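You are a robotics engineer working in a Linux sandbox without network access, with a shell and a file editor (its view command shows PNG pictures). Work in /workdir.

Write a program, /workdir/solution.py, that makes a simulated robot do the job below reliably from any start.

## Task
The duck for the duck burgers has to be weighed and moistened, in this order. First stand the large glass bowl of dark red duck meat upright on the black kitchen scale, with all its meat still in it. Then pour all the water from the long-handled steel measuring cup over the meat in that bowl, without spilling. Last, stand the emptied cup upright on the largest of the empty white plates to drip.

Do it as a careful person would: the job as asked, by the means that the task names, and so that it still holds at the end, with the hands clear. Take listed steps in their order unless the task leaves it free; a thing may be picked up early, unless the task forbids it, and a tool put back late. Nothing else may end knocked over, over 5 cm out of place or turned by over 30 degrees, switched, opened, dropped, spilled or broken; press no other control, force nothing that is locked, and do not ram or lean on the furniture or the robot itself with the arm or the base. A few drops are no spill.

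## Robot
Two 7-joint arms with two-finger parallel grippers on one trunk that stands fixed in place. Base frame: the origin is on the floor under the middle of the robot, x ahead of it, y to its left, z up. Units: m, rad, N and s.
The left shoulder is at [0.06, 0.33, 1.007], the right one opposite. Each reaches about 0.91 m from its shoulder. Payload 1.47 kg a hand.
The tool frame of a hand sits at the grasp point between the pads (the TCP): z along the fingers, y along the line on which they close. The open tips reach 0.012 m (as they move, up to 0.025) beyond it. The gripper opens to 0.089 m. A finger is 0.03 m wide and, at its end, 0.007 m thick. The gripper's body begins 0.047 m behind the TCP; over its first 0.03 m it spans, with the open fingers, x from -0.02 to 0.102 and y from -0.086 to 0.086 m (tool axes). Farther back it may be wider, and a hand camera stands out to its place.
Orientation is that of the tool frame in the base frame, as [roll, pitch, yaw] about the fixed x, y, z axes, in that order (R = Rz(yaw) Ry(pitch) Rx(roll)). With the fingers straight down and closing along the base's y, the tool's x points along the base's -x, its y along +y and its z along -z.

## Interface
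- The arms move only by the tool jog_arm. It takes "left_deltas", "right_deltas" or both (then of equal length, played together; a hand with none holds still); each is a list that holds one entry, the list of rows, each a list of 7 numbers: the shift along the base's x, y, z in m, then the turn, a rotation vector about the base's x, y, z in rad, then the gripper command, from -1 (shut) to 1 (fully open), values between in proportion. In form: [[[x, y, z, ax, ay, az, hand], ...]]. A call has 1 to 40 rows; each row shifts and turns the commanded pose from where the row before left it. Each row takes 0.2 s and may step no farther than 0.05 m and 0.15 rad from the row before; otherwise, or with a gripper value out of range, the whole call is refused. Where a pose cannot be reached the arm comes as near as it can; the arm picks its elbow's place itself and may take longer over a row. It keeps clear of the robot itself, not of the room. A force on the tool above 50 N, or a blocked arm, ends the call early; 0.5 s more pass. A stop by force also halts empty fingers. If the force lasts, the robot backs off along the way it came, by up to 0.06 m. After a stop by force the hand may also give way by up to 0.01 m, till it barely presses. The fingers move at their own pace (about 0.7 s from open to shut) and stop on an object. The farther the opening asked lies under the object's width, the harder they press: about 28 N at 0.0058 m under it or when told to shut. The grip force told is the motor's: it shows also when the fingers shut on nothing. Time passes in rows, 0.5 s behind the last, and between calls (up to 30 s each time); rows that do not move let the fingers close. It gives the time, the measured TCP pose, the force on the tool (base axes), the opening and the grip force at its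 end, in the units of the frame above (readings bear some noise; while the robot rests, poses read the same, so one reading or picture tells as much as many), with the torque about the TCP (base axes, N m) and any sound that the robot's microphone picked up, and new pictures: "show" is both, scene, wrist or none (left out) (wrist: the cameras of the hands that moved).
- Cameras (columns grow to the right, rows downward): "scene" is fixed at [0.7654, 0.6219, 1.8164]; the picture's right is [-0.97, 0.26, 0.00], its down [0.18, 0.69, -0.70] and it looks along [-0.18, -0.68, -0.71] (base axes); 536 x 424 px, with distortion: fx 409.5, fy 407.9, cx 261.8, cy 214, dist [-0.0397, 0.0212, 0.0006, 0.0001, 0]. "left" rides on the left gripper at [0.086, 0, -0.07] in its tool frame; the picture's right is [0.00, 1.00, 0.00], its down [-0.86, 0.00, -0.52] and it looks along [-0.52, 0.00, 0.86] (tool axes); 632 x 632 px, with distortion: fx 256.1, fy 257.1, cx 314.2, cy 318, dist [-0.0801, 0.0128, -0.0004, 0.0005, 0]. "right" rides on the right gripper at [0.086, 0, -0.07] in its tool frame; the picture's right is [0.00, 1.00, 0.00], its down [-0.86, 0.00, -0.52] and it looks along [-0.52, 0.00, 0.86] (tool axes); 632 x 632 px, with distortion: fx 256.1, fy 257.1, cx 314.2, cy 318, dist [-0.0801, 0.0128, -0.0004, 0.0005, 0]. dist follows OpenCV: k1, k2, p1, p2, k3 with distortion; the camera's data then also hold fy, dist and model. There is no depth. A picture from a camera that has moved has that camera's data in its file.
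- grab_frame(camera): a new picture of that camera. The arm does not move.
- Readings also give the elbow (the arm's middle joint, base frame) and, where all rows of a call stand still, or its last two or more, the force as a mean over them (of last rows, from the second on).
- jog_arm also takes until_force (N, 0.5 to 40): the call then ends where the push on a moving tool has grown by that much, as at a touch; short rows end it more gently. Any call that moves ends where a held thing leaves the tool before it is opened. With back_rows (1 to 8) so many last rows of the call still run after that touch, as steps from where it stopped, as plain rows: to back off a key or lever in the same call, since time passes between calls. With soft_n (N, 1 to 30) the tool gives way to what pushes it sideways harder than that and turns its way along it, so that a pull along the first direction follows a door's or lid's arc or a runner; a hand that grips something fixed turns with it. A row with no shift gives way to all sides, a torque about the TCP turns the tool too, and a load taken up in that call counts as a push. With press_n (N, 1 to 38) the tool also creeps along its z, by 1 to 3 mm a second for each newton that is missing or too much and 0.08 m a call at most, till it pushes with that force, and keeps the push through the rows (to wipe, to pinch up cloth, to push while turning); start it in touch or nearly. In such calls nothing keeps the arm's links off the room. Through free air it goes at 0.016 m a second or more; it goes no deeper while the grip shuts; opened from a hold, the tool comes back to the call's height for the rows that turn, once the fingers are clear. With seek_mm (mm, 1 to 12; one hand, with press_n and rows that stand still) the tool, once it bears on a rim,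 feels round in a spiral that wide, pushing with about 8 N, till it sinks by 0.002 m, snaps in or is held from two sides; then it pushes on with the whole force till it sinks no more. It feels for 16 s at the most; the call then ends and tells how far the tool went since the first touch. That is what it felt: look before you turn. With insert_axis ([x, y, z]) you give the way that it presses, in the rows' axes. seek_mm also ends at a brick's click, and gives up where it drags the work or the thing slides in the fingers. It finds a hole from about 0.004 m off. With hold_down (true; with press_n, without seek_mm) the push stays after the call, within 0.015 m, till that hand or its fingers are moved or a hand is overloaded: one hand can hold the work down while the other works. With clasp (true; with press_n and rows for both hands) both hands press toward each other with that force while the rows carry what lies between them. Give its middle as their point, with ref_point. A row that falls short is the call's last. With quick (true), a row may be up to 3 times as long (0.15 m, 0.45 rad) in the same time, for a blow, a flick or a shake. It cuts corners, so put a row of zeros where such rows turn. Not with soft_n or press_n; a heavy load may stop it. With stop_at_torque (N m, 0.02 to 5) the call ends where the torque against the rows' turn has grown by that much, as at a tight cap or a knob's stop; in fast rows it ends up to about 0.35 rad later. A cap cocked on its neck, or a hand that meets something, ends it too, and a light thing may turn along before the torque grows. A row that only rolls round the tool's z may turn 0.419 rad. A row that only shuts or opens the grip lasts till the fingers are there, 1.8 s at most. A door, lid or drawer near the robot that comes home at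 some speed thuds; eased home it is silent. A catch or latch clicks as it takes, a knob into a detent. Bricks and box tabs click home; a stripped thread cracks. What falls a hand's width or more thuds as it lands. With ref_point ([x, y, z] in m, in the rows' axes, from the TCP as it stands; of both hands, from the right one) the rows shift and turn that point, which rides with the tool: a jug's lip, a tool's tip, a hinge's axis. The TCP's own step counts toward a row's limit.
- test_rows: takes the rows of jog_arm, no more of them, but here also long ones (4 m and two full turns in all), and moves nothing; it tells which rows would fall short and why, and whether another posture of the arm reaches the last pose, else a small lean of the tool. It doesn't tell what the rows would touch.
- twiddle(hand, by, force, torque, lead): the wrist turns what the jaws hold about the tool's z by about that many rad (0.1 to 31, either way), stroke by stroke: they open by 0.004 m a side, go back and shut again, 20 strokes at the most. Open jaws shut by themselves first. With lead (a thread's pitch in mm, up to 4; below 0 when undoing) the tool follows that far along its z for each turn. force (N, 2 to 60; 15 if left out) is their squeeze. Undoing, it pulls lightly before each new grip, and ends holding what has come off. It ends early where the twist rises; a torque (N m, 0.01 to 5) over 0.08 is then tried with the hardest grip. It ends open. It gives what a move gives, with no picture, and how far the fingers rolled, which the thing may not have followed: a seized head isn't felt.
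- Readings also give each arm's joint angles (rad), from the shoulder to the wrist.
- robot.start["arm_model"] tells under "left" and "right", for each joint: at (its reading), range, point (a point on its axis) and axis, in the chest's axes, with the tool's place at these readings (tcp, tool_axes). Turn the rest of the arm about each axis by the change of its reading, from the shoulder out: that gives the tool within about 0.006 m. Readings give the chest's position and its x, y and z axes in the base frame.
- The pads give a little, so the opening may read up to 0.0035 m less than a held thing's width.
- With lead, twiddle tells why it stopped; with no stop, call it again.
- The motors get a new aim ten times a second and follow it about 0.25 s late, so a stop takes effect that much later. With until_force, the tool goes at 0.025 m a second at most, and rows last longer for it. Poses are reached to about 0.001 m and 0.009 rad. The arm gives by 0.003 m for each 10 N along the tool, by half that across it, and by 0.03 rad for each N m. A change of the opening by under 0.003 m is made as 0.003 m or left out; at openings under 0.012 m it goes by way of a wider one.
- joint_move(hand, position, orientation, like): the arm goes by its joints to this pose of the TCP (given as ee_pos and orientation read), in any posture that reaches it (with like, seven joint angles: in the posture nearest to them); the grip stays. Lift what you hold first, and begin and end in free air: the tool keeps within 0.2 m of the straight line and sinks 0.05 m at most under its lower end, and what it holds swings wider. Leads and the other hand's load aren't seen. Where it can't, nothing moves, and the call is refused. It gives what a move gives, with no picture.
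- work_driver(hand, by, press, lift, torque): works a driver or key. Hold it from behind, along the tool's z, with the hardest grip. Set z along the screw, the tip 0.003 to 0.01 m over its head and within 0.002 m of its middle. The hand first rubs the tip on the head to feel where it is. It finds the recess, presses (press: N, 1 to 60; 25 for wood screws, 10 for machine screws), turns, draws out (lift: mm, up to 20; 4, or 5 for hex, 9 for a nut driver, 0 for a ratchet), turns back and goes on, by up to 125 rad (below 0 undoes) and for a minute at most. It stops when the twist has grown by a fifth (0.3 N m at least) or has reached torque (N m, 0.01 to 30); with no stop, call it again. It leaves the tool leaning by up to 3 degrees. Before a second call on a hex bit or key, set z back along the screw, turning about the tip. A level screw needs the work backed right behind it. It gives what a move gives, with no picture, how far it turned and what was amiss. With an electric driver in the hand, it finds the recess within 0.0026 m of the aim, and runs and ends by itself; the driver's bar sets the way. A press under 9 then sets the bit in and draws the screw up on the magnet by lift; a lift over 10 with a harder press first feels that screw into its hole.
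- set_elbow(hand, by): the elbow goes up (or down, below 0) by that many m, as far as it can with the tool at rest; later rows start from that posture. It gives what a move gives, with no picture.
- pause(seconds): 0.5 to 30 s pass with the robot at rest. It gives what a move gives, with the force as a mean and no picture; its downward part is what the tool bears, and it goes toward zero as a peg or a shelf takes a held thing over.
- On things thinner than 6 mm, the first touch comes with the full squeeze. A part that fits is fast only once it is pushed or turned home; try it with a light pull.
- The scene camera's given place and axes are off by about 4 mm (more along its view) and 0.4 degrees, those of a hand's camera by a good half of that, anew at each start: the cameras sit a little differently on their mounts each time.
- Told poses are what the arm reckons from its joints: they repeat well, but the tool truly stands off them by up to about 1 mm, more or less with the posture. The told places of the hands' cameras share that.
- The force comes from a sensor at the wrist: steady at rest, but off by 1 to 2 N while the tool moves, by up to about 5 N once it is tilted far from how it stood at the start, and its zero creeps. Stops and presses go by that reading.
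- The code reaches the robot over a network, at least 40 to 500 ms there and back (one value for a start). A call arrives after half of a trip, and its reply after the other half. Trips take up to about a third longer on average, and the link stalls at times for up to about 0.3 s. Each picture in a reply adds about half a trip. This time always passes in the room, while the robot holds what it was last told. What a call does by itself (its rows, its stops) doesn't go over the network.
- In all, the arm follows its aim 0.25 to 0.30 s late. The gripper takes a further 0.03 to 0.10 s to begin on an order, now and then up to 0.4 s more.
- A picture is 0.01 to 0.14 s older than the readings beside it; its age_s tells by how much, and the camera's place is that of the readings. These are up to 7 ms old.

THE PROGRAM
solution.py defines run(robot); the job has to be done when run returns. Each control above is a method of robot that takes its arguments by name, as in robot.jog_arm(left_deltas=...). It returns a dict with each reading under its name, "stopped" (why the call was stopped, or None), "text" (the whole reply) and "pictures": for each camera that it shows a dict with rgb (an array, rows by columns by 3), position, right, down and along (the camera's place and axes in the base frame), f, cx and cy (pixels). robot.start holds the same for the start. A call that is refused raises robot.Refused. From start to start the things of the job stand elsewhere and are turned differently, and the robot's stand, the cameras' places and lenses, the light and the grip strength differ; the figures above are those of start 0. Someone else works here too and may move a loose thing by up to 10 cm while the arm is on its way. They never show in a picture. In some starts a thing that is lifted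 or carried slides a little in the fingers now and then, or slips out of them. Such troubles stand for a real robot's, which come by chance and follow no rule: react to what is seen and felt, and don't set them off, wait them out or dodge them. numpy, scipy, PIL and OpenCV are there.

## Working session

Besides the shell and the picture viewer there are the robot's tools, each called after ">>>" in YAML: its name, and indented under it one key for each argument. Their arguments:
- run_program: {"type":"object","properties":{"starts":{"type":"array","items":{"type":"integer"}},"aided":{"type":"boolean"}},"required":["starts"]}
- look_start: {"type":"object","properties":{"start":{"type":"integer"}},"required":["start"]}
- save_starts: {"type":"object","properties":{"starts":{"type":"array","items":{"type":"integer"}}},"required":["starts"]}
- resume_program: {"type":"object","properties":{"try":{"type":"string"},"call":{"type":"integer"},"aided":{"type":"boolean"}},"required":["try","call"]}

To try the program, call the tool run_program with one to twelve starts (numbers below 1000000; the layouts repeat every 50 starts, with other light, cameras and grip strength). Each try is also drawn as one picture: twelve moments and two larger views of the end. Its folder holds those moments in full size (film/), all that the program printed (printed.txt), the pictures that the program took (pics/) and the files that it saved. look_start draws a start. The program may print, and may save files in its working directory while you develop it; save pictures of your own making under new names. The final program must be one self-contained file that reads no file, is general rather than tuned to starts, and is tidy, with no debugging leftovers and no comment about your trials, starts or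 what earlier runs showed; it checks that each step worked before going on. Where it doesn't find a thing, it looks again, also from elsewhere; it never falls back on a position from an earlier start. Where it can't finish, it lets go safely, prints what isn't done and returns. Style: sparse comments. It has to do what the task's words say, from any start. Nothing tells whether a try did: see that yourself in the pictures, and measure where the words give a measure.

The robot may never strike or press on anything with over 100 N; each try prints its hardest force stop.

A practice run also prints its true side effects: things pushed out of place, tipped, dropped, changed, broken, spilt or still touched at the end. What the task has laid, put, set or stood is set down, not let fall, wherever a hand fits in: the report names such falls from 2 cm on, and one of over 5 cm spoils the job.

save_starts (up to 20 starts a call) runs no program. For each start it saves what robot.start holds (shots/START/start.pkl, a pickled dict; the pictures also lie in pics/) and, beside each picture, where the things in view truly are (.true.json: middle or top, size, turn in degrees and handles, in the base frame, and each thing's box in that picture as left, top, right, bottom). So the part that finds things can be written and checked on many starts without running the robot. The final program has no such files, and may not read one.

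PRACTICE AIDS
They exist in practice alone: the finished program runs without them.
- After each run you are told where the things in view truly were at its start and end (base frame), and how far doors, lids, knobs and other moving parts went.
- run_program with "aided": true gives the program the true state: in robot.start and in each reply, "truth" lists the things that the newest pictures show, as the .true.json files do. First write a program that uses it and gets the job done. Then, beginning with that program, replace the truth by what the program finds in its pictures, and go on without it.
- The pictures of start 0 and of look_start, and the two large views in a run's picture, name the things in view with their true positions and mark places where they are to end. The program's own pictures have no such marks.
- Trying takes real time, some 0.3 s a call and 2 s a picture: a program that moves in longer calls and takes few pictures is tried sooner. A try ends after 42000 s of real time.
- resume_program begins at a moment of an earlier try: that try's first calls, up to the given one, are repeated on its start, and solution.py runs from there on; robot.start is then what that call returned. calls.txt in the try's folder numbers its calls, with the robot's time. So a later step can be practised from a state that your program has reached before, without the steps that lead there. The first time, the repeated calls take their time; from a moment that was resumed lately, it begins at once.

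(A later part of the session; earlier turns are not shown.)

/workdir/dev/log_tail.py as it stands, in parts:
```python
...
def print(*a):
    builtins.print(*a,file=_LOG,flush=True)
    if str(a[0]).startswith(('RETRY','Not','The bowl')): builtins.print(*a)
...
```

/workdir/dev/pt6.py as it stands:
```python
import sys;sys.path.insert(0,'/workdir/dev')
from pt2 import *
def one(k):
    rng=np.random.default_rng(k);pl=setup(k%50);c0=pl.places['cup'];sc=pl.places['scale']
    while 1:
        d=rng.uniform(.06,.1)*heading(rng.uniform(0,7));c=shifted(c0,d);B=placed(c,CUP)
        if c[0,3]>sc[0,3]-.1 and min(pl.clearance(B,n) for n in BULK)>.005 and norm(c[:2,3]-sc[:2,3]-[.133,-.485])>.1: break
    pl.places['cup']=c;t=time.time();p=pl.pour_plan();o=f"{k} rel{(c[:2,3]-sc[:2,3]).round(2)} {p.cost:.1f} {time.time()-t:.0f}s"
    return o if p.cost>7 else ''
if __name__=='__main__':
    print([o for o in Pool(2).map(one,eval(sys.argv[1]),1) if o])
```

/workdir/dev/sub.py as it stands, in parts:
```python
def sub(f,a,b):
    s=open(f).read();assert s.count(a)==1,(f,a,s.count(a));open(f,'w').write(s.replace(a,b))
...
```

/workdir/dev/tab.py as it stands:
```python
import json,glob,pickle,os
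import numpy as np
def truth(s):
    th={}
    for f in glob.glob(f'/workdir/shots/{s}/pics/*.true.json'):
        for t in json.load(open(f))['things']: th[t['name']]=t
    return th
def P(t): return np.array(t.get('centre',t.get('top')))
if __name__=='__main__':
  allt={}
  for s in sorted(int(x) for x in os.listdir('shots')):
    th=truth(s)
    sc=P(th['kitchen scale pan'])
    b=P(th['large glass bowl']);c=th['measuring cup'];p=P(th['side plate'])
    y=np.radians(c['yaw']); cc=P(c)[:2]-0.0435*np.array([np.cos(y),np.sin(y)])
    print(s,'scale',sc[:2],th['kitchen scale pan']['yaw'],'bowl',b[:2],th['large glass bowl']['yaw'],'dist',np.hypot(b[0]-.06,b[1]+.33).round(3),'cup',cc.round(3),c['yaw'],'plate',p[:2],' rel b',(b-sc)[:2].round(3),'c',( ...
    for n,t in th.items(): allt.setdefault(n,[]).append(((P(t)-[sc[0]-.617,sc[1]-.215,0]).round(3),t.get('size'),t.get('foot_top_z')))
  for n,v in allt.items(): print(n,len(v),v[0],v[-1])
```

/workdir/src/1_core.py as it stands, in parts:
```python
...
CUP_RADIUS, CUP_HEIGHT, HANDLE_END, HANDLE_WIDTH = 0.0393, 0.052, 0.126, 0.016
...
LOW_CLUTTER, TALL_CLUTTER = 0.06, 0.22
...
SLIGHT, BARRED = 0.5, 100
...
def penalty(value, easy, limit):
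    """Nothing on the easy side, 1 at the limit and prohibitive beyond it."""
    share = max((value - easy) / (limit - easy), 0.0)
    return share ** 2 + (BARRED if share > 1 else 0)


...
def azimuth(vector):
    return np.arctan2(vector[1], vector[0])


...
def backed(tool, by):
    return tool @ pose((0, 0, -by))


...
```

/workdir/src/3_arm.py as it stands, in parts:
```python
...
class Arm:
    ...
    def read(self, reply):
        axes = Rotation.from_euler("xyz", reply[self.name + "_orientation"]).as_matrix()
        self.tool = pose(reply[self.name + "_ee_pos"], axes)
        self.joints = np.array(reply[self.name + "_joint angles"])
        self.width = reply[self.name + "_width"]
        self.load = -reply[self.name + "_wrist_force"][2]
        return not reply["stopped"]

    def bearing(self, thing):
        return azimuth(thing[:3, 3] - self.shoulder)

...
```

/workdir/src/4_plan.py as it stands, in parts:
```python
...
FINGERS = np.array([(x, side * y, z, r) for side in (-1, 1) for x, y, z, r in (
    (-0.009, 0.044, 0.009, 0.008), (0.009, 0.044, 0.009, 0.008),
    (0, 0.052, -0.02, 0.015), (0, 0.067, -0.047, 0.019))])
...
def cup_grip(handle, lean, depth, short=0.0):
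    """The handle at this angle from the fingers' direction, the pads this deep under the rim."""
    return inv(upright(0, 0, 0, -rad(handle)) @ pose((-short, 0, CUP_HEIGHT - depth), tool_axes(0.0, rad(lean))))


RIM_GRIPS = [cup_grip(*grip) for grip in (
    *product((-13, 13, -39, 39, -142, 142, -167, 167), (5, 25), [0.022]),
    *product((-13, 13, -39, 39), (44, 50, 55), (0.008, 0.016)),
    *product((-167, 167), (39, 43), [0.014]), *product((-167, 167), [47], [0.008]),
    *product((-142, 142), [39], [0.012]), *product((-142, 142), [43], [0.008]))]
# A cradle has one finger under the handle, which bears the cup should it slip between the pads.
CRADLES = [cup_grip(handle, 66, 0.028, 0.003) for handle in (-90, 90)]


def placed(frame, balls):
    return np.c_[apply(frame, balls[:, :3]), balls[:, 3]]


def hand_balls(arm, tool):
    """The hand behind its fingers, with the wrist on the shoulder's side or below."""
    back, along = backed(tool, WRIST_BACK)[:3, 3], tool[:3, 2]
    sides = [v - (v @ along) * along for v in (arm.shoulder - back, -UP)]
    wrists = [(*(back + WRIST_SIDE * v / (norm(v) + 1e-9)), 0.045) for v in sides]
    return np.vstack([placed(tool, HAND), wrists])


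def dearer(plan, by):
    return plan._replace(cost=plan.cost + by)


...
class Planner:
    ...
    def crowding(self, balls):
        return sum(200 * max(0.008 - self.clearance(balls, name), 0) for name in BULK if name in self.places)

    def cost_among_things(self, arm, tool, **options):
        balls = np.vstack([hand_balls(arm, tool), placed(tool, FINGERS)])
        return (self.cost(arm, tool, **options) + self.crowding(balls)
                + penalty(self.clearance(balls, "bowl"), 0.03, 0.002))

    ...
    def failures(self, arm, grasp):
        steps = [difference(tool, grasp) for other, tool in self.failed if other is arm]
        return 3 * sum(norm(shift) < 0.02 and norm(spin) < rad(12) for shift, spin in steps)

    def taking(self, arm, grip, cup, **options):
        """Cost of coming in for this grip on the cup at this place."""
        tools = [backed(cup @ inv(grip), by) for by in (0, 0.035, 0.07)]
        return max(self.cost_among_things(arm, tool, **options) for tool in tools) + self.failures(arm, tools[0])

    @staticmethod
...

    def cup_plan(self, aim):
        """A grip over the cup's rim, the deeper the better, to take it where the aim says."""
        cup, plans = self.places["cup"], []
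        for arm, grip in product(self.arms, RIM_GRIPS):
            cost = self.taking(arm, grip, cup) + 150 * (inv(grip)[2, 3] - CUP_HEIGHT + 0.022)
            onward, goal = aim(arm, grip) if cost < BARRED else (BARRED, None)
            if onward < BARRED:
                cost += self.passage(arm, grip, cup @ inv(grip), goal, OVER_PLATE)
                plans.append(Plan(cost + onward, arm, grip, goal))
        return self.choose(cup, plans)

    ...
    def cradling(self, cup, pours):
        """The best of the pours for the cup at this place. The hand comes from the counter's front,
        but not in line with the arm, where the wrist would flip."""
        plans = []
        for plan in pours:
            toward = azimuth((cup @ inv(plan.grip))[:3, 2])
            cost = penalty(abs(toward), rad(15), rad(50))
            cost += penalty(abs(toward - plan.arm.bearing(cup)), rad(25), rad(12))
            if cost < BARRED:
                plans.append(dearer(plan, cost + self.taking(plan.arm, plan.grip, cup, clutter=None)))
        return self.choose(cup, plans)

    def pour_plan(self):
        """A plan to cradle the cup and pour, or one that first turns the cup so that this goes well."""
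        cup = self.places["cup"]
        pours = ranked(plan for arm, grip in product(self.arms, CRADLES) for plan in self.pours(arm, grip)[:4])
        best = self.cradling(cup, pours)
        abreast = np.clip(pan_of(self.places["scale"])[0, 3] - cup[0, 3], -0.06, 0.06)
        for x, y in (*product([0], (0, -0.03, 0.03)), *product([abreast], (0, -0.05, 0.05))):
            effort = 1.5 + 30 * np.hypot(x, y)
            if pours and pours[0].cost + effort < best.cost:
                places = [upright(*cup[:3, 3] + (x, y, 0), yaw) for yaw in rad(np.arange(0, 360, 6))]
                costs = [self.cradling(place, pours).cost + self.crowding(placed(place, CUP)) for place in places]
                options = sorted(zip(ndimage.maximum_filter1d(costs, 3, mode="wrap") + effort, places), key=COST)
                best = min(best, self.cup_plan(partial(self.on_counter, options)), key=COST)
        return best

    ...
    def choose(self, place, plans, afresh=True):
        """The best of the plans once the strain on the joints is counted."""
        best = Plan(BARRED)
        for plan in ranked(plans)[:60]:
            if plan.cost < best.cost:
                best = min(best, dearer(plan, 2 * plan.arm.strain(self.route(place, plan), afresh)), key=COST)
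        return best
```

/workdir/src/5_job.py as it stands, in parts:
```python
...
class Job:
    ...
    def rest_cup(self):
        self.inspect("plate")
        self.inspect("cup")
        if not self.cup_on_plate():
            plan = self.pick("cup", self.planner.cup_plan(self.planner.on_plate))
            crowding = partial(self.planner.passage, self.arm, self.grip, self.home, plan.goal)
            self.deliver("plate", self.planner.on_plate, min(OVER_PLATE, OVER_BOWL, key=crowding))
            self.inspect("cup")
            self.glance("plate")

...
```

```bash
cd /workdir && cat src/2_vision.py; cat dev/plantest.py; cat dev/pt7.py; cat dev/build.sh; cat dev/sub.py; ls dev; ls runs
```

```text
# Vision. A thing's look is made of parts: lines that show as edges and patches of a colour.
# Round parts look the same however the thing is turned.

Part = namedtuple("Part", "weight shows points")
Look = namedtuple("Look", "round turned enough")


def ring(radius, height):
    points = circle(radius, height, 64)
    return np.vstack([points, points[:1]])


def disc(radii, height):
    return np.vstack([circle(radius, height, 14) for radius in radii])


def scale_border(margin):
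    x, y, z = ring(1.0, SCALE_HEIGHT - 0.002).T
    size = np.maximum(abs(x), abs(y))
    return np.c_[x / size * (SCALE_LENGTH / 2 + margin), y / size * (SCALE_WIDTH / 2 + margin), z]


def handle_line(*offsets):
    return grid(np.linspace(CUP_RADIUS + 0.01, HANDLE_END - 0.008, 14), offsets, [CUP_HEIGHT])


BOWL_RIM = [Part(0.2, "edge", ring(BOWL_RADIUS + by, BOWL_HEIGHT)) for by in (-0.002, 0, 0.002)]
LOOKS = {
    "scale": Look(
        [Part(0.3, "black", disc((0.05, 0.075), SCALE_HEIGHT)),
         Part(-0.15, "grey", circle(0.15, SCALE_HEIGHT, 30))],
        [Part(0.5, "edge", scale_border(0)),
         Part(0.3, "grey", scale_border(-0.01)[::2]),
         Part(-0.3, "grey", scale_border(0.014)[::2]),
         Part(-0.15, "black", grid((0.077, 0.087), np.linspace(-0.025, 0.025, 6), [SCALE_HEIGHT]))], 0.68),
    "plate": Look(
        [Part(0.5, "edge", ring(PLATE_RADIUS, PLATE_HEIGHT)),
         Part(0.5, "white", disc((0.06, 0.08, 0.092), PLATE_HEIGHT)),
         Part(-0.4, "white", circle(PLATE_RADIUS + 0.01, PLATE_HEIGHT, 30))], [], 0.58),
    "bowl": Look([*BOWL_RIM, Part(0.6, "meat", disc((0.012, 0.024, 0.036), 0.045))], [], 0.58),
    "cup": Look(
        [Part(0.5, "edge", ring(CUP_RADIUS, CUP_HEIGHT)),
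         Part(0.15, "grey", disc((0.018, 0.032), CUP_HEIGHT)),
         Part(0.15, "steel", disc((0.018, 0.032), CUP_HEIGHT)),
         Part(-0.15, "steel", circle(0.05, CUP_HEIGHT, 24))],
        [Part(0.12, "edge", handle_line(-HANDLE_WIDTH / 2)),
         Part(0.12, "edge", handle_line(HANDLE_WIDTH / 2)),
         Part(0.1, "grey", handle_line(0)),
         Part(-0.05, "grey", handle_line(-HANDLE_WIDTH, HANDLE_WIDTH))], 0.75),
    "herbs": Look(
        [Part(0.5, "edge", ring(HERBS_RADIUS, HERBS_HEIGHT)),
         Part(0.5, "green", disc((0.012, 0.026), 0.025))], [], 0.45),
}
HELD_LOOKS = {
    "bowl": BOWL_RIM,
    "cup": [Part(0.4, "edge", ring(CUP_RADIUS, CUP_HEIGHT)), Part(0.2, "edge", ring(0.036, 0.002))],
}
OPAQUE = {
    "bowl": np.vstack([circle(0.03, 0.005), circle(0.055, 0.05)]),
    "cup": np.vstack([circle(CUP_RADIUS), circle(CUP_RADIUS, CUP_HEIGHT)]),
}
PALM = grid([0.03], (-0.055, 0, 0.055), (-0.047, -0.08))


def finger_shapes(width):
    """Corners of the fingers and their links in the tool frame."""
    pad = width / 2
    tip = np.sqrt(0.055 ** 2 - (pad - 0.009) ** 2) - 0.031
    finger = [(pad, tip), (pad + 0.007, tip), (pad + 0.011, tip - 0.045), (pad, tip - 0.045)]
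    link = [(pad, tip - 0.035), (pad + 0.012, tip - 0.038), (pad + 0.032, tip - 0.06),
            (0.06, -0.09), (0.01, -0.075)]
    return [np.array([(x, side * y, z) for x in (-0.015, 0.015) for y, z in profile])
            for side in (-1, 1) for profile in (finger, link)]


def ramp(value, low, high):
    return np.clip((value - low) / (high - low), 0, 1)


def colour_maps(log_rgb):
    """How far each pixel has each colour, whatever the picture's cast and brightness."""
    green = log_rgb[..., 1]
    red, blue = log_rgb[..., 0] - green, log_rgb[..., 2] - green
    for spread in (0.3, 0.15, 0.1):
        neutral = (abs(red) < spread) & (abs(blue) < 0.7 * spread) & (green > 3.6) & (green < 5.5)
        if neutral.any():
            red, blue = red - np.median(red[neutral]), blue - np.median(blue[neutral])
    wood = (red > 0.25) & (blue < -0.2)
    light = green - np.median(green[wood] if wood.any() else green)
    grey = ramp(np.hypot(red, blue), 0.26, 0.14)
    white = grey * ramp(light, 0.1, 0.4)
    crimson = ramp(red, 0.25, 0.4) * ramp(red, 1.2, 1.0) * ramp(blue + 0.15 * red, -0.07, 0.0)
    return {"grey": grey, "white": white, "steel": grey - white,
            "black": grey * ramp(light, -0.15, -0.5),
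            "meat": crimson * ramp(light + red, -0.85, -0.6),
            "green": ramp(red, 0.16, 0.06) * ramp(blue, -0.08, -0.18) * ramp(light, -0.2, -0.5)}


def edge_field(log_rgb):
    """Gradient directions with doubled angle, so that an edge's polarity does not matter."""
    gx, gy = (cv2.Sobel(log_rgb, cv2.CV_32F, dx, 1 - dx, scale=1 / 8) for dx in (1, 0))
    strength = cv2.GaussianBlur((gx * gx + gy * gy).sum(2), (0, 0), 1.0) + 0.05 ** 2
    return np.dstack([(gx * gx - gy * gy).sum(2), 2 * (gx * gy).sum(2)]) / strength[..., None]


class View:
    """A picture as maps of colour and edge direction, blank where the given shapes hide it."""

    def __init__(self, picture, hiding=()):
        self.picture = picture
        self.position = np.asarray(picture["position"], np.float32)
        self.axes = np.array([picture[name] for name in ("right", "down", "along")], np.float32)
        log_rgb = np.log(cv2.GaussianBlur(picture["rgb"].astype(np.float32), (0, 0), 0.9) + 8)
        hidden = np.zeros(log_rgb.shape[:2], np.uint8)
        for shape in hiding:
            cv2.fillConvexPoly(hidden, cv2.convexHull(self.project(shape).astype(np.int32)), 1)
        self.free = 1 - cv2.dilate(hidden, np.ones((9, 9))).astype(np.float32)
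        self.colours = {name: share * self.free for name, share in colour_maps(log_rgb).items()}
        edges = edge_field(log_rgb) * self.free[..., None]
        self.edges = [cv2.GaussianBlur(edges, (0, 0), blur) for blur in (4.0, 2.2, 1.2)]

    def project(self, points):
        x, y, z = np.moveaxis((np.asarray(points, np.float32) - self.position) @ self.axes.T, -1, 0)
        z = np.maximum(z, 0.45 * np.hypot(x, y) + 1e-6)
        x, y = x / z, y / z
        square = x * x + y * y
        k1, k2, p1, p2, k3 = map(float, self.picture.get("dist", (0,) * 5))
        gain = 1 + square * (k1 + square * (k2 + square * k3)) + 2 * p1 * y + 2 * p2 * x
        fx, fy = self.picture["f"], self.picture.get("fy", self.picture["f"])
        return np.stack([self.picture["cx"] + fx * (x * gain + p2 * square),
                         self.picture["cy"] + fy * (y * gain + p1 * square)], -1)

    @staticmethod
    def sample(image, pixels):
        return cv2.remap(image, pixels.astype(np.float32), None, cv2.INTER_LINEAR)

    def score(self, parts, poses, sharpness):
        """How well the picture shows these parts at each of the poses."""
        if len(poses) > 4000:
            return np.concatenate([self.score(parts, half, sharpness) for half in np.array_split(poses, 2)])
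        total = np.zeros(len(poses))
        for weight, shows, points in parts:
            pixels = self.project(points @ poses[:, :3, :3].transpose(0, 2, 1) + poses[:, None, :3, 3])
            if shows == "edge":
                dx, dy = np.moveaxis(np.diff(pixels, axis=1), -1, 0)
                pixels = (pixels[:, 1:] + pixels[:, :-1]) / 2
                a, b = np.moveaxis(self.sample(self.edges[sharpness], pixels), -1, 0)
                values = (a * (dy * dy - dx * dx) - 2 * b * dx * dy) / (dx * dx + dy * dy + 1e-6)
            else:
                values = self.sample(self.colours[shows], pixels)
            seen = self.sample(self.free, pixels).mean(1)
            lacking = np.maximum(0.5 - seen, 0)
            total += weight * (values.mean(1) + lacking * (weight < 0)) / (seen + lacking)
        return total

    def refine(self, parts, before, after, twists, steps):
        """Score and pose of the best fit near the twists, which act between the two poses."""
        moves = grid(*[(-1, 0, 1)] * len(steps)) @ steps
        for level, keep in enumerate((30, 20, 10, 5, 3, 1)):
            if level:
                twists = np.unique((twists[:, None] + moves / 2 ** level).reshape(-1, 6).round(6), axis=0)
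            scores = self.score(parts, before @ twisted(twists) @ after, min(level, 2))
            twists = twists[np.argsort(-scores)[:keep]]
        return scores.max(), before @ twisted(twists)[0] @ after

    def candidates(self, name, around, reach):
        look, around = LOOKS[name], pose(around[:3, 3])
        step = np.clip(6 * norm(around[:3, 3] - self.position) / self.picture["f"], 0.004, 0.011)
        span = np.arange(-np.ceil(reach / step), np.ceil(reach / step) + 1) * step
        places = grid(span, span, [0], [0], [0], [0])
        scores = self.score(look.round, around @ twisted(places), 0)
        peaks = np.flatnonzero(scores == ndimage.maximum_filter(scores.reshape(len(span), -1), 7).ravel())
        near = np.arange(-2, 3) * (0.012 if name == "scale" else step / 2)
        nearby = grid(near, near, [0], [0], [0], rad(np.arange(0, 360, 5)) if look.turned else [0])
        steps = np.diag([step, step, 0.01, 0, 0, rad(5)])[[0, 1, 2, 5] if look.turned else [0, 1, 2]]
        return [self.refine(look.round + look.turned, around, np.eye(4), places[peak] + nearby, steps)
                for peak in peaks[np.argsort(-scores[peaks])[:7 if reach > NEARBY else 3]]]

    def find(self, name, around, reach):
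        """Pose of a thing that stands upright within reach of a place and at its height, or None."""
        score, place = max(self.candidates(name, around, reach), key=lambda fit: fit[0])
        return raised(place, around[2, 3] - place[2, 3]) if score > LOOKS[name].enough else None

    def in_hand(self, name, tool, grip):
        """Pose in the tool frame of a thing that may have slid or swung between the pads, or None."""
        forward = np.cross((0, 1, 0), grip[:3, 2])
        forward /= norm(forward)
        pads = pose(axes=np.column_stack([forward, (0, 1, 0), np.cross(forward, (0, 1, 0))]))
        unit = np.array([0.003] * 3 + [rad(4)] * 3)
        slides, swings = range(-9, 5), range(-6, 7)
        if name == "cup":
            wide, free = grid(range(-5, 6), [0], slides, [0], swings, [0]), [0, 1, 2, 4]
        else:
            wide, free = grid([0], [0], slides, swings, swings, [0]), [1, 2, 3, 4]
        kept, slid = (
            self.refine(HELD_LOOKS[name], tool @ pads, inv(pads) @ grip, twists * unit, np.diag(unit)[free])
            for twists in (wide[abs(wide).sum(1) <= 1], wide))
        score, thing = slid if slid[0] > kept[0] + 0.04 else kept
        return inv(tool) @ thing if score > 0.22 else None

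    def meat(self, bowl):
        """Points of a 3 mm grid over the bowl at which meat shows."""
        span = np.arange(-BOWL_RADIUS, BOWL_RADIUS, 0.003)
        points = grid(span, span, [0.042])
        points = points[norm(points[:, :2], axis=1) < BOWL_RADIUS - 0.008] + bowl[:3, 3]
        share = self.sample(cv2.GaussianBlur(self.colours["meat"], (0, 0), 3), self.project(points[None]))
        return points[share[0] > 0.4, :2]


import sys,time,pickle;sys.path.insert(0,'/workdir/dev')
for f in('1_core','3_arm','4_plan'): exec(open(f'/workdir/src/{f}.py').read())
from tab import truth,P
from multiprocessing import Pool
class Rb: pass
def one(s):
    rb=Rb();rb.start=pickle.load(open(f'/workdir/shots/{s}/start.pkl','rb'));th=truth(s)
    arms=[Arm(rb,'right'),Arm(rb,'left')]
    b=th['large glass bowl'];bowl=upright(*P(b)[:2],COUNTER);pan=upright(*P(th['kitchen scale pan']))
    c=th['measuring cup'];y=rad(c['yaw']);cup=upright(*(P(c)-.0435*heading(y))[:2],COUNTER,y);plate=upright(*P(th['side plate'])[:2],COUNTER)
    e=circle(1,0,30)*[.034,.018,0];meat=apply(upright(*P(b),rad(b['yaw'])),np.vstack([e+[0,k*.034,0] for k in(-1,0,1)]))[:,:2]
    pl=Planner(arms,dict(bowl=bowl,cup=cup,plate=plate,scale=shifted(pan,[.018,0,-.018]),herbs=shifted(pan,[.018,-.465,-.018])))
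    o=f"{s} y{np.degrees(y):.0f} "
    pl.places['bowl']=pan
    def desc(p):
        g=pl.places['cup']@inv(p.grip);az=azimuth(g[:3,2]);ah=azimuth(inv(p.grip)[:3,2])
        d=f"{p.cost:.1f}({2*p.arm.strain(pl.route(pl.places['cup'],p),True):.1f}){p.arm.name[0]} a{np.degrees(az):.0f} h{-np.degrees(ah):.0f}"
        if p.lip is not None: return d+f" s{np.degrees(wrap(p.lip-ah)):.0f} as{np.degrees(p.toward-p.arm.bearing(pan)):.0f}"
        return d+f" l{np.degrees(np.arccos(-g[2,2])):.0f} d{(.982-g[2,3])*1000:.0f} >{np.degrees(azimuth(p.goal[:3,2])):.0f}"
    t=time.time()
    for k in range(3):
        p=pl.pour_plan()
        if p.arm is None: return o+'NONE'
        o+=desc(p)
        if p.goal is None: break
        g=pl.places['cup']@inv(p.grip);x=pl.passage(p.arm,p.grip,g,p.goal,.01);dy=round((p.goal[1,3]-g[1,3])*100)
        o+=(f" dy{dy}" if dy else '')+(f" x{x:.1f}" if x else '')+"; "
        pl.places['cup']=p.goal@p.grip
    p=pl.cup_plan(pl.on_plate)
    if p.arm is None: return o+' NOPLATE'
    g=pl.places['cup']@inv(p.grip);x=pl.passage(p.arm,p.grip,g,p.goal,.034)
    return o+' | '+desc(p)+(f" x{x:.1f}" if x else '')+f" {time.time()-t:.0f}s"
if __name__=='__main__':
    for o in Pool(2).map(one,eval(sys.argv[1])): print(o)
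import sys;sys.path.insert(0,'/workdir/dev')
from pt2 import *
def one(s):
    pl=setup(s);cup=pl.places['cup'];arm=pl.arms[0];plate=pl.places['plate'];o=f'{s:2d} '
    for h,azs in ((-90,(-30,-20,-10,0,10)),(90,(42,48))):
      grip=cup_grip(h,57,.0275,.003)
      for aside in np.sign(h)*np.array((0,10,25)):
        goal=upright(*plate[:2,3],COUNTER+.006,arm.bearing(plate)+rad(aside)-azimuth(inv(grip)[:3,2]))@inv(grip)
        o+=f' |{min(pl.cost_among_things(arm,raised(goal,.015)),9):.1f}:'
        for az in azs:
            place=upright(*cup[:3,3],rad(az)-azimuth(inv(grip)[:3,2]));g=place@inv(grip)
            o+=str(min(int(2*2*arm.strain([stand_off(g),g,raised(g,.039),raised(goal,.033),goal,stand_off(goal)],True)),9))
    return o
if __name__=='__main__':
    for o in Pool(2).map(one,[0,1,4,7,9,12,13,14,16,19,21,22,25,30,35,36,39,41,43,47]): print(o)
cd /workdir
cat src/1_core.py src/2_vision.py src/3_arm.py src/4_plan.py src/5_job.py > solution.py
[ "$1" = dev ] && cat dev/log_tail.py dev/trace.py >> solution.py
python3 -m py_compile solution.py; wc -l solution.py
python3 dev/lint.py
def sub(f,a,b):
    s=open(f).read();assert s.count(a)==1,(f,a,s.count(a));open(f,'w').write(s.replace(a,b))
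C,V,A,P,J=['/workdir/src/'+n for n in('1_core.py','2_vision.py','3_arm.py','4_plan.py','5_job.py')]
aided.py
base.py
build.sh
cam.py
ctl.py
data.py
e1.py
e2.py
e3.py
e4.py
e5.py
ev1.py
ev2.py
ev3.py
ev4.py
ev5.py
exp_geo.py
exp_slip.py
expsum.py
fk.py
lint.py
log_tail.py
mm.py
mont.py
plantest.py
pt2.py
pt3.py
pt4.py
pt5.py
pt6.py
pt7.py
slides.py
sub.py
summ.py
tab.py
trace.py
vis.py
004_start1
005_start0
005_start1
005_start3
006_start0
007_start31
008_start1
008_start2
008_start4
008_start8
009_start10
009_start11
009_start12
009_start5
009_start6
009_start7
009_start8
009_start9
010_start13
010_start14
010_start15
010_start16
010_start18
010_start19
010_start7
010_start8
011_start15
012_start20
012_start21
012_start25
013_start17
013_start21
013_start22
013_start23
013_start24
013_start26
014_start26
014_start27
014_start28
014_start29
014_start30
014_start32
014_start33
014_start34
015_start35
015_start36
015_start37
015_start38
015_start39
015_start40
015_start41
015_start42
016_start37
016_start42
016_start43
016_start44
017_start37
017_start42
017_start45
017_start46
017_start47
017_start48
017_start49
018_start15
018_start25
018_start35
018_start39
018_start46
018_start49
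018_start7
019_start15
019_start35
019_start49
019_start8
020_start15
020_start35
020_start49
020_start8
021_start49
022_start15
022_start35
022_start49
022_start7
022_start8
023_start49
024_start0
024_start21
024_start7
024_start8
025_start15
025_start25
025_start35
025_start39
025_start46
025_start49
026_start66
026_start69
026_start72
026_start74
026_start77
026_start80
026_start86
026_start91
027_start111
027_start136
027_start57
027_start62
027_start63
027_start69
027_start75
027_start94
```

```bash
cd /workdir && cat > /tmp/e.py <<'EOF'
import sys
sys.path.insert(0,'/workdir/dev')
from sub import *
sub(P,'''CRADLES = [cup_grip(handle, 66, 0.028, 0.003) for handle in (-90, 90)]
''','''# A steep one keeps the hand clear of the plate's rim.
CRADLES = [cup_grip(handle, 66, 0.028, 0.003) for handle in (-90, 90)]
STEEP_CRADLES = [cup_grip(handle, 57, 0.0275, 0.003) for handle in (-90, 90)]
''')
sub(P,'''    def taking(self, arm, grip, cup, **options):
        """Cost of coming in for this grip on the cup at this place."""
        tools = [backed(cup @ inv(grip), by) for by in (0, 0.035, 0.07)]
        return max(self.cost_among_things(arm, tool, **options) for tool in tools) + self.failures(arm, tools[0])
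''','''    def taking(self, arm, grip, cup):
        """Cost of coming in for this grip on the cup at this place. For a cradle the hand comes low
        from the counter's front, at an angle to the arm's line, in which the wrist would flip."""
        grasp = cup @ inv(grip)
        cost, clutter = self.failures(arm, grasp), LOW_CLUTTER
        if abs(grip[1, 0]) > 0.9:
            toward, side, clutter = azimuth(grasp[:3, 2]), -np.sign(grip[1, 0]), None
            cost += penalty(abs(toward), rad(15), rad(50))
            cost += penalty(side * (toward - arm.bearing(cup)), rad(25), rad(12))
        if cost < BARRED:
            cost += max(self.cost_among_things(arm, backed(grasp, by), clutter) for by in (0, 0.035, 0.07))
        return cost
''')
sub(P,'''    def cost_among_things(self, arm, tool, **options):
        balls = np.vstack([hand_balls(arm, tool), placed(tool, FINGERS)])
        return (self.cost(arm, tool, **options) + self.crowding(balls)
''','''    def cost_among_things(self, arm, tool, clutter=LOW_CLUTTER):
        balls = np.vstack([hand_balls(arm, tool), placed(tool, FINGERS)])
        return (self.cost(arm, tool, clutter=clutter) + self.crowding(balls)
''')
sub(P,'''    def cup_plan(self, aim):
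        """A grip over the cup's rim, the deeper the better, to take it where the aim says."""
        cup, plans = self.places["cup"], []
        for arm, grip in product(self.arms, RIM_GRIPS):
''','''    def cup_plan(self, grips, aim):
        """One of these grips on the cup, the deeper the better, to take it where the aim says."""
        cup, plans = self.places["cup"], []
        for arm, grip in product(self.arms, grips):
''')
sub(P,'''        """The best of the pours for the cup at this place. The hand comes from the counter's front,
        but not in line with the arm, where the wrist would flip."""
        plans = []
        for plan in pours:
            toward = azimuth((cup @ inv(plan.grip))[:3, 2])
            cost = penalty(abs(toward), rad(15), rad(50))
            cost += penalty(abs(toward - plan.arm.bearing(cup)), rad(25), rad(12))
            if cost < BARRED:
                plans.append(dearer(plan, cost + self.taking(plan.arm, plan.grip, cup, clutter=None)))
        return self.choose(cup, plans)
''','''        """The best of the pours for the cup at this place."""
        return self.choose(cup, [dearer(plan, self.taking(plan.arm, plan.grip, cup)) for plan in pours])
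''')
sub(P,'''self.cup_plan(partial(self.on_counter, options))''','''self.cup_plan(RIM_GRIPS, partial(self.on_counter, options))''')
sub(J,'''self.planner.cup_plan(self.planner.on_plate)''','''self.planner.cup_plan(STEEP_CRADLES + RIM_GRIPS, self.planner.on_plate)''')
EOF
python3 /tmp/e.py && sed -i 's/pl.cup_plan(pl.on_plate)/pl.cup_plan(STEEP_CRADLES+RIM_GRIPS,pl.on_plate)/' dev/plantest.py dev/pt6.py && grep -n "cup_plan" dev/*.py; python3 - <<'EOF'
for f in('1_core','3_arm','4_plan'): exec(open(f'/workdir/src/{f}.py').read())
for g in CRADLES+STEEP_CRADLES: print(g[1,0], -np.sign(azimuth(inv(g)[:3,2])))
print(max(abs(g[1,0]) for g in RIM_GRIPS))
EOF
cat dev/log_tail.py dev/trace.py; cat dev/summ.py
```

```text
dev/plantest.py:29:    p=pl.cup_plan(STEEP_CRADLES+RIM_GRIPS,pl.on_plate)
1.0000000000000002 -1.0
-1.0000000000000002 1.0
1.0 -1.0
-1.0 1.0
0.6293203910498375


import pickle, traceback, builtins
_LOG=open('log.txt','w')
def print(*a):
    builtins.print(*a,file=_LOG,flush=True)
    if str(a[0]).startswith(('RETRY','Not','The bowl')): builtins.print(*a)
_NAMES={'bowl':'large glass bowl','scale':'kitchen scale pan','cup':'measuring cup','plate':'side plate'}
_TRUTH={}
def _true_pose(name,t):
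    c=np.array(t.get('centre',t.get('top')))
    if name=='cup':
        y=rad(t['yaw']);return upright(*(c-.0435*heading(y)-.026*UP),y)
    if name=='bowl': return upright(*(c-.038*UP))
    if name=='plate': return upright(c[0],c[1],COUNTER)
    return upright(*c)
class _Spy:
    def __init__(s,robot):
        s.robot=robot;s.start=robot.start;s.Refused=robot.Refused;s.meta=[];s.moves=[];s.n=0;s.last=robot.start;s.shown={};s.note(robot.start)
    def note(s,r):
        for t in r.get('truth',[]):
            for k,v in _NAMES.items():
                if t['name']==v: _TRUTH[k]=t
    def __getattr__(s,m):
        def call(**k):
            s.n+=1
            r=getattr(s.robot,m)(**k);s.note(r)
            if m=='grab_frame':
                tag='/'.join(f.name for f in traceback.extract_stack()[-6:-2] if f.name not in('run','_run','<module>'))
                s.meta.append(dict(tag=tag,camera=k['camera'],truth=dict(_TRUTH),state={a:b for a,b in s.last.items() if a not in('pictures','text','truth','arm_model')}))
                print('  pic',len(s.meta)-1,k['camera'],tag)
            elif m=='test_rows': print('  test',r['text'])
            else:
                s.moves.append((m,k,*[{a:b for a,b in x.items() if a not in('pictures','text','truth','arm_model')} for x in(s.last,r)]))
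                s.last=r;a=k.get('hand') or ('left' if 'left_deltas' in k else 'right' if 'right_deltas' in k else s.a);s.a=a
                o=f"  {r['time']} {m[:5]} {a[0]} p{np.round(r[a+'_ee_pos'],3).tolist()} q{np.round(r[a+'_joint angles'],1).tolist()} e{r[a+'_elbow'][2]:.2f} w{r[a+'_width']} g{r[a+'_grasp_force']} f{r[a+'_wrist_force']}".replace(', ',' ')
                T=pose(r[a+'_ee_pos'],Rotation.from_euler('xyz',r[a+'_orientation']).as_matrix())
                for n,t in _TRUTH.items():
                    v=(t.get('centre',t.get('top'))[:2 if n=='plate' else 3],t.get('tilt') or 0)
                    if s.shown.get(n)!=v:
                        s.shown[n]=v;o+=f" |{n}{v[0]} t{v[1]}".replace(', ',' ')
                        if r[a+'_grasp_force']>5: o+=f" in{(apply(inv(T),t.get('centre',t.get('top')))*1000).round().astype(int).tolist()}"
                if r['stopped']: o+=' STOP '+r['stopped'][:110]
                o+=''.join(f' {x}={r[x]}' for x in r if 'sound' in x or 'hear' in x or 'short' in x)
                print(o)
            return r
        return call
_run=run
def run(robot):
    spy=_Spy(robot)
    try: _run(spy)
    except Trouble as e: print('TROUBLE',e);print(spy.last['text']);[spy.grab_frame(camera=c) for c in('left','right','scene')]
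    finally:
        pickle.dump((robot.start['arm_model'],spy.moves),open('moves.pkl','wb'));pickle.dump(spy.meta,open('meta.pkl','wb'))


def _wrap(cls,name,show):
    f=getattr(cls,name)
    def g(self,*a,**k):
        try: r=f(self,*a,**k)
        except Trouble as e:
            if name in('advance','let_go'): print('RETRY',name,e)
            raise
        o=show(self,r,*a)
        if o: print(o)
        return r
    setattr(cls,name,g)
def _err(n,p):
    if n not in _TRUTH: return ''
    T=_true_pose(n,_TRUTH[n]);return f" err{((p[:2,3]-T[:2,3]-[.018*(n=='scale'),0])*1000).round().astype(int).tolist()}"
def _cands(s,r,n,*a):
    b=max(r,key=lambda f:f[0]);return f"  see {n} {b[0]:.2f} {b[1][:3,3].round(3).tolist()} yaw{np.degrees(azimuth(b[1][:3,0])):.0f}{_err(n,b[1])}"+(' MISS' if b[0]<=LOOKS[n].enough else '')
def _inh(s,r,n,tool,grip):
    if r is None: return 'NOTE in_hand none '+n
    a,b=difference(inv(grip),inv(r));return f"  inhand {n} {norm(a)*1000:.0f}mm {np.degrees(norm(b)):.0f}deg"
def _plan(s,p,name,*a):
    g=s.places[name]@inv(p.grip);return f"plan {name} {p.arm.name} c{p.cost:.1f} az{np.degrees(azimuth(g[:3,2])):.0f} lean{np.degrees(np.arccos(-g[2,2])):.0f} z{g[2,3]:.3f} h{-np.degrees(azimuth(inv(p.grip)[:3,2])):.0f}"+(f" lip{np.degrees(p.lip):.0f} to{np.degrees(p.toward):.0f}" if p.lip is not None else f" >{np.degrees(azimuth(p.goal[:3,2])):.0f}")
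_wrap(View,'candidates',_cands);_wrap(View,'in_hand',_inh);_wrap(View,'meat',lambda s,r,*a:f'  meat {len(r)}')
_wrap(Job,'reach_for',_plan)
_wrap(Job,'advance',lambda *a:None);_wrap(Job,'let_go',lambda *a:None);_wrap(Job,'check_grip',lambda s,r:'NOTE slid' if r else None)
import glob,sys,re,numpy as np
for d in sys.argv[1:]:
    print('==',d);last={};pos={}
    for l in open((glob.glob(d+'/**/log.txt',recursive=True)+[d+'/printed.txt'])[0]):
        if re.match(r'(RETRY|MOVED|TROUBLE|weight|plan|Not|NOTE)',l) or ('STOP' in l and 'as was ask' not in l): print('   ',re.sub(r' q\[.*?\] e[0-9.]+','',l.strip())[:170])
        for m in re.finditer(r'\|(\w+)\[([^\]]*)\] t(\S+)(?: in\[([^\]]*)\])?',l):
            n=m.group(1);p=np.array(m.group(2).split(),float)
            if m.group(4):
                v=np.array(m.group(4).split(','),float)
                if np.linalg.norm(v)<110:
                    if n not in last or np.linalg.norm(v-last[n])>4.5: print('     ',l.split()[0],n,'in',v,'t',m.group(3),'z',p[-1],re.search(r' w\S+',l).group(0));last[n]=v
                    pos[n]=p;continue
            if n in pos and np.linalg.norm(p-pos[n])>0.006: print('      SHIFT',l.split()[0],n,pos[n],p,m.group(3))
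            pos[n]=p
```

```bash
cd /workdir && nproc && time OMP_NUM_THREADS=1 python3 dev/plantest.py "range(50)"
```

```text
2
0 y83 5.1(0.0)r a122 h-39 l5 d22 >-51; 2.6(0.0)r a-0 h-90 s75 as-15 | 0.3(0.0)r a-0 h-90 l57 d27 >23 4s
1 y-42 4.5(0.0)l a-29 h-13 l5 d22 >-71; 2.8(0.0)r a6 h-90 s62 as-15 | 0.0(0.0)l a-45 h-39 l25 d22 >-19 3s
2 y53 5.0(0.0)l a40 h13 l5 d22 >-103; 2.8(0.0)r a-0 h-90 s62 as-15 | 0.0(0.0)l a-51 h-39 l25 d22 >-26 5s
3 y78 5.0(0.0)r a117 h-39 l5 d22 >-51; 2.6(0.0)r a-0 h-90 s62 as0 | 1.2(0.0)l a-51 h-39 l50 d16 >-9 5s
4 y-8 4.3(0.0)l a5 h-13 l5 d22 >-53; 2.7(0.0)r a24 h-90 s75 as-15 | 0.0(0.0)l a-27 h-39 l25 d22 >-23 3s
5 y-104 3.1(0.0)r a-14 h-90 s62 as-15 | 0.1(0.0)l a-65 h-39 l25 d22 >-19 1s
6 y-17 4.3(0.0)l a-4 h-13 l5 d22 >-71; 2.6(0.0)r a6 h-90 s75 as-15 | 0.2(0.0)r a6 h-90 l57 d27 >20 3s
7 y77 5.1(0.0)r a116 h-39 l5 d22 >-57; 2.7(0.0)r a-6 h-90 s62 as0 | 0.3(0.0)r a-6 h-90 l57 d27 >19 5s
8 y-104 2.9(0.0)r a-14 h-90 s75 as-15 | 2.2(1.1)r a-14 h-90 l57 d27 >26 1s
9 y-165 4.4(0.0)r a2 h-167 l25 d22 >77; 2.6(0.0)r a-0 h-90 s75 as-15 | 0.2(0.0)r a-0 h-90 l57 d27 >21 3s
10 y18 4.5(0.0)l a5 h13 l5 d22 >-97; 2.6(0.0)r a6 h-90 s62 as-15 | 0.2(0.0)r a6 h-90 l57 d27 >16 3s
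11 y112 6.2(0.0)r a-30 h142 l25 d22 >98; 3.3(0.0)r a-30 h-90 s75 as-15 | 1.5(0.0)l a-81 h-39 l44 d16 >-16 7s
12 y93 5.8(0.0)r a-49 h142 l5 d22 >98; 3.2(0.0)r a-30 h-90 s75 as-15 | 1.6(0.0)l a-81 h-39 l44 d16 >-19 7s
13 y75 5.5(0.0)r a-67 h142 l5 d22 >104; 2.9(0.0)r a-24 h-90 s62 as0 | 0.6(0.0)r a-24 h-90 l57 d27 >23 6s
14 y137 3.7(0.0)r a47 h90 s-75 as30 | 1.5(0.0)l a-30 h167 l43 d14 >-19 1s
15 y-134 4.3(0.0)r a8 h-142 l25 d22 >52; 2.6(0.0)r a-0 h-90 s75 as-15 | 0.3(0.0)r a-0 h-90 l57 d27 >22 2s
16 y-78 2.6(0.0)r a12 h-90 s75 as-15 | 0.5(0.0)r a12 h-90 l57 d27 >28 1s
17 y48 4.9(0.0)l a35 h13 l5 d22 >-109; 2.7(0.0)r a-6 h-90 s62 as0 | 0.3(0.0)r a-6 h-90 l57 d27 >24 5s
18 y-104 2.8(0.0)r a-14 h-90 s62 as-15 | 0.4(0.0)r a-14 h-90 l57 d27 >19 1s
19 y-99 5.7(0.0)r a68 h-167 l25 d22 >77 dy-3; 2.7(0.0)r a-0 h-90 s62 as-15 | 0.5(0.1)r a-0 h-90 l57 d27 >23 3s
20 y136 3.7(0.0)r a46 h90 s-75 as30 | 1.2(0.0)r a46 h90 l57 d27 >22 1s
21 y-178 5.8(0.0)r a-11 h-167 l5 d22 >35; 3.7(0.0)r a-42 h-90 s62 as-15 | 1.7(0.2)r a-42 h-90 l57 d27 >23 8s
22 y-119 6.1(0.0)r a74 h167 l25 d22 >103 dy-3 x0.1; 2.6(0.0)r a-0 h-90 s62 as-15 | 0.5(0.1)r a-0 h-90 l57 d27 >23 4s
23 y-109 2.8(0.0)r a-19 h-90 s62 as-15 | 0.4(0.0)r a33 h-142 l25 d22 >17 1s
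24 y52 6.6(0.0)r a91 h-39 l5 d22 >-51 dy5; 2.5(0.0)r a-0 h-90 s62 as0 | 0.2(0.0)r a-0 h-90 l57 d27 >20 8s
25 y94 6.6(0.0)r a-48 h142 l5 d22 >104 dy3; 3.3(0.0)r a-24 h-90 s62 as-15 | 0.0(0.0)r a28 h-142 l25 d22 >31 8s
26 y-15 4.3(0.0)l a-2 h-13 l5 d22 >-77; 2.6(0.0)r a-0 h-90 s62 as0 | 0.2(0.0)r a-0 h-90 l57 d27 >17 2s
27 y-17 4.4(0.0)l a-4 h-13 l5 d22 >-65; 2.7(0.0)r a12 h-90 s62 as-15 | 0.1(0.0)l a-65 h-13 l25 d22 >-19 3s
28 y-110 3.0(0.0)r a-20 h-90 s75 as-15 | 0.7(0.0)r a-20 h-90 l57 d27 >22 1s
29 y162 4.8(0.0)r a-31 h-167 l25 d22 >65; 2.7(0.0)r a-12 h-90 s75 as-15 | 1.4(0.0)l a-63 h-39 l44 d16 >-19 5s
30 y-83 2.6(0.0)r a7 h-90 s62 as-15 | 0.5(0.1)r a7 h-90 l57 d27 >23 1s
31 y179 4.5(0.0)r a-14 h-167 l25 d22 >77; 2.5(0.0)r a-0 h-90 s75 as-15 | 1.3(0.0)l a-51 h-39 l44 d16 >-19 3s
32 y-164 4.3(0.0)r a3 h-167 l5 d22 >77; 2.6(0.0)r a-0 h-90 s62 as-15 | 0.2(0.0)r a-0 h-90 l57 d27 >20 3s
33 y-138 4.4(0.0)r a4 h-142 l25 d22 >58; 2.7(0.0)r a6 h-90 s75 as-15 | 0.2(0.0)r a6 h-90 l57 d27 >29 3s
34 y-17 4.3(0.0)l a22 h-39 l5 d22 >-45; 2.6(0.0)r a6 h-90 s75 as-15 | 1.9(1.0)r a6 h-90 l57 d27 >26 3s
35 y115 5.6(0.0)r a-52 h167 l25 d22 >79; 2.9(0.0)r a-24 h-90 s62 as-15 | 0.8(0.1)r a-24 h-90 l57 d27 >23 5s
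36 y-6 11.1(0.0)r a33 h-39 l5 d22 >-75 x1.8; 3.0(0.0)r a-24 h-90 s75 as-15 | 1.3(0.0)l a-75 h-39 l44 d16 >-16 9s
37 y-33 4.2(0.0)l a6 h-39 l5 d22 >-39; 2.6(0.0)r a12 h-90 s75 as-15 | 0.7(0.2)r a12 h-90 l57 d27 >26 2s
38 y82 5.0(0.0)l a43 h39 l5 d22 >-123; 2.5(0.0)r a6 h-90 s62 as0 | 0.2(0.0)r a6 h-90 l57 d27 >20 4s
39 y179 4.7(0.0)r a-39 h-142 l5 d22 >64; 2.6(0.0)r a12 h-90 s62 as-15 | 0.0(0.0)l a-39 h-39 l25 d22 >-19 2s
40 y-3 5.4(0.0)l a10 h-13 l25 d22 >-65 dy-3; 2.5(0.0)r a12 h-90 s75 as-15 | 0.2(0.0)r a12 h-90 l57 d27 >22 4s
41 y-148 5.6(0.0)r a19 h-167 l25 d22 >77 dy-3; 2.6(0.0)r a-0 h-90 s75 as-15 | 0.4(0.0)r a-0 h-90 l57 d27 >22 3s
42 y-48 4.2(0.0)l a-9 h-39 l5 d22 >-39; 2.5(0.0)r a12 h-90 s75 as-15 | 0.2(0.0)r a12 h-90 l57 d27 >24 2s
43 y77 5.3(0.0)r a-65 h142 l5 d22 >110; 2.7(0.0)r a-18 h-90 s62 as-15 | 0.3(0.0)r a34 h-142 l25 d22 >17 6s
44 y-129 4.0(0.0)r a-39 h-90 s75 as-15 | 1.8(0.0)l a-90 h-39 l44 d16 >-16 2s
45 y0 4.6(0.0)l a13 h-13 l5 d22 >-77; 2.6(0.0)r a-0 h-90 s75 as-15 | 1.0(0.0)l a-51 h-39 l44 d16 >-16 4s
46 y40 4.6(0.0)l a27 h13 l5 d22 >-91; 2.6(0.0)r a12 h-90 s62 as0 | 0.0(0.0)l a-39 h-39 l25 d22 >-19 3s
47 y123 5.8(0.0)r a-19 h142 l5 d22 >104; 3.3(0.0)r a-24 h-90 s62 as-15 | 0.1(0.0)l a-75 h-39 l25 d22 >-19 7s
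48 y171 4.4(0.0)r a-22 h-167 l5 d22 >71; 2.6(0.0)r a-6 h-90 s62 as-15 | 0.2(0.0)r a-6 h-90 l57 d27 >19 2s
49 y-113 3.0(0.0)r a-23 h-90 s75 as-15 | 0.7(0.0)r a-23 h-90 l57 d27 >23 1s
real	1m31.671s
user	2m55.373s
sys	0m0.158s
```

```bash
cd /workdir && cat > /tmp/e.py <<'EOF'
import sys
sys.path.insert(0,'/workdir/dev')
from sub import *
sub(P,'''def placed(frame, balls):''','''def is_cradle(grip):
    return abs(grip[1, 0]) > 0.9


def placed(frame, balls):''')
sub(P,'''        if abs(grip[1, 0]) > 0.9:
''','''        if is_cradle(grip):
''')
sub(P,'''        """One of these grips on the cup, the deeper the better, to take it where the aim says."""
''','''        """One of these grips on the cup, best a deep one or a cradle, to take it where the aim says."""
''')
sub(P,'''            cost = self.taking(arm, grip, cup) + 150 * (inv(grip)[2, 3] - CUP_HEIGHT + 0.022)
''','''            depth = CUP_HEIGHT - inv(grip)[2, 3]
            cost = self.taking(arm, grip, cup) + 150 * (0.022 - depth) - 2.5 * is_cradle(grip)
''')
EOF
python3 /tmp/e.py && time OMP_NUM_THREADS=1 python3 dev/plantest.py "[1,2,3,4,5,8,11,12,14,23,25,27,29,31,34,36,39,43,44,45,46,47]"
```

```text
1 y-42 4.5(0.0)l a-29 h-13 l5 d22 >-71; 2.8(0.0)r a6 h-90 s62 as-15 | -2.0(0.0)r a6 h-90 l57 d27 >34 3s
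2 y53 5.0(0.0)l a40 h13 l5 d22 >-103; 2.8(0.0)r a-0 h-90 s62 as-15 | -2.0(0.1)r a-0 h-90 l57 d27 >31 5s
3 y78 5.0(0.0)r a117 h-39 l5 d22 >-51; 2.6(0.0)r a-0 h-90 s62 as0 | -0.4(1.3)r a-0 h-90 l57 d27 >26 4s
4 y-8 4.3(0.0)l a5 h-13 l5 d22 >-53; 2.7(0.0)r a24 h-90 s75 as-15 | -1.6(0.6)r a24 h-90 l57 d27 >33 3s
5 y-104 3.1(0.0)r a-14 h-90 s62 as-15 | -1.8(0.0)r a-14 h-90 l57 d27 >35 1s
8 y-104 2.9(0.0)r a-14 h-90 s75 as-15 | -0.3(1.1)r a-14 h-90 l57 d27 >26 1s
11 y112 6.2(0.0)r a-30 h142 l25 d22 >98; 3.3(0.0)r a-30 h-90 s75 as-15 | 1.5(0.0)l a-81 h-39 l44 d16 >-16 7s
12 y93 5.8(0.0)r a-49 h142 l5 d22 >98; 3.2(0.0)r a-30 h-90 s75 as-15 | 0.1(1.2)r a-30 h-90 l57 d27 >26 7s
14 y137 3.7(0.0)r a47 h90 s-75 as30 | 0.3(1.0)r a47 h90 l57 d27 >26 1s
23 y-109 2.8(0.0)r a-19 h-90 s62 as-15 | -2.0(0.0)r a-19 h-90 l57 d27 >17 1s
25 y94 6.6(0.0)r a-48 h142 l5 d22 >104 dy3; 3.3(0.0)r a-24 h-90 s62 as-15 | -1.2(0.4)r a-24 h-90 l57 d27 >31 8s
27 y-17 4.4(0.0)l a-4 h-13 l5 d22 >-65; 2.7(0.0)r a12 h-90 s62 as-15 | -2.1(0.0)r a12 h-90 l57 d27 >35 3s
29 y162 4.8(0.0)r a-31 h-167 l25 d22 >65; 2.7(0.0)r a-12 h-90 s75 as-15 | -0.5(1.1)r a-12 h-90 l57 d27 >26 5s
31 y179 4.5(0.0)r a-14 h-167 l25 d22 >77; 2.5(0.0)r a-0 h-90 s75 as-15 | -0.7(1.0)r a-0 h-90 l57 d27 >26 3s
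34 y-17 4.3(0.0)l a22 h-39 l5 d22 >-45; 2.6(0.0)r a6 h-90 s75 as-15 | -0.6(1.0)r a6 h-90 l57 d27 >26 3s
36 y-6 11.1(0.0)r a33 h-39 l5 d22 >-75 x1.8; 3.0(0.0)r a-24 h-90 s75 as-15 | 1.3(0.0)l a-75 h-39 l44 d16 >-16 9s
39 y179 4.7(0.0)r a-39 h-142 l5 d22 >64; 2.6(0.0)r a12 h-90 s62 as-15 | -2.2(0.0)r a12 h-90 l57 d27 >35 2s
43 y77 5.3(0.0)r a-65 h142 l5 d22 >110; 2.7(0.0)r a-18 h-90 s62 as-15 | -2.1(0.0)r a-18 h-90 l57 d27 >17 6s
44 y-129 4.0(0.0)r a-39 h-90 s75 as-15 | 1.8(0.0)l a-90 h-39 l44 d16 >-16 2s
45 y0 4.6(0.0)l a13 h-13 l5 d22 >-77; 2.6(0.0)r a-0 h-90 s75 as-15 | 1.0(1.9)r a-0 h-90 l57 d27 >29 4s
46 y40 4.6(0.0)l a27 h13 l5 d22 >-91; 2.6(0.0)r a12 h-90 s62 as0 | -2.2(0.0)r a12 h-90 l57 d27 >35 4s
47 y123 5.8(0.0)r a-19 h142 l5 d22 >104; 3.3(0.0)r a-24 h-90 s62 as-15 | -1.6(0.0)r a-24 h-90 l57 d27 >35 7s
real	0m46.789s
user	1m26.834s
sys	0m0.119s
```

```bash
cd /workdir && sh dev/build.sh dev
```

```text
1238 solution.py
undefined set() | unused set()
bad attr set() | long []
```

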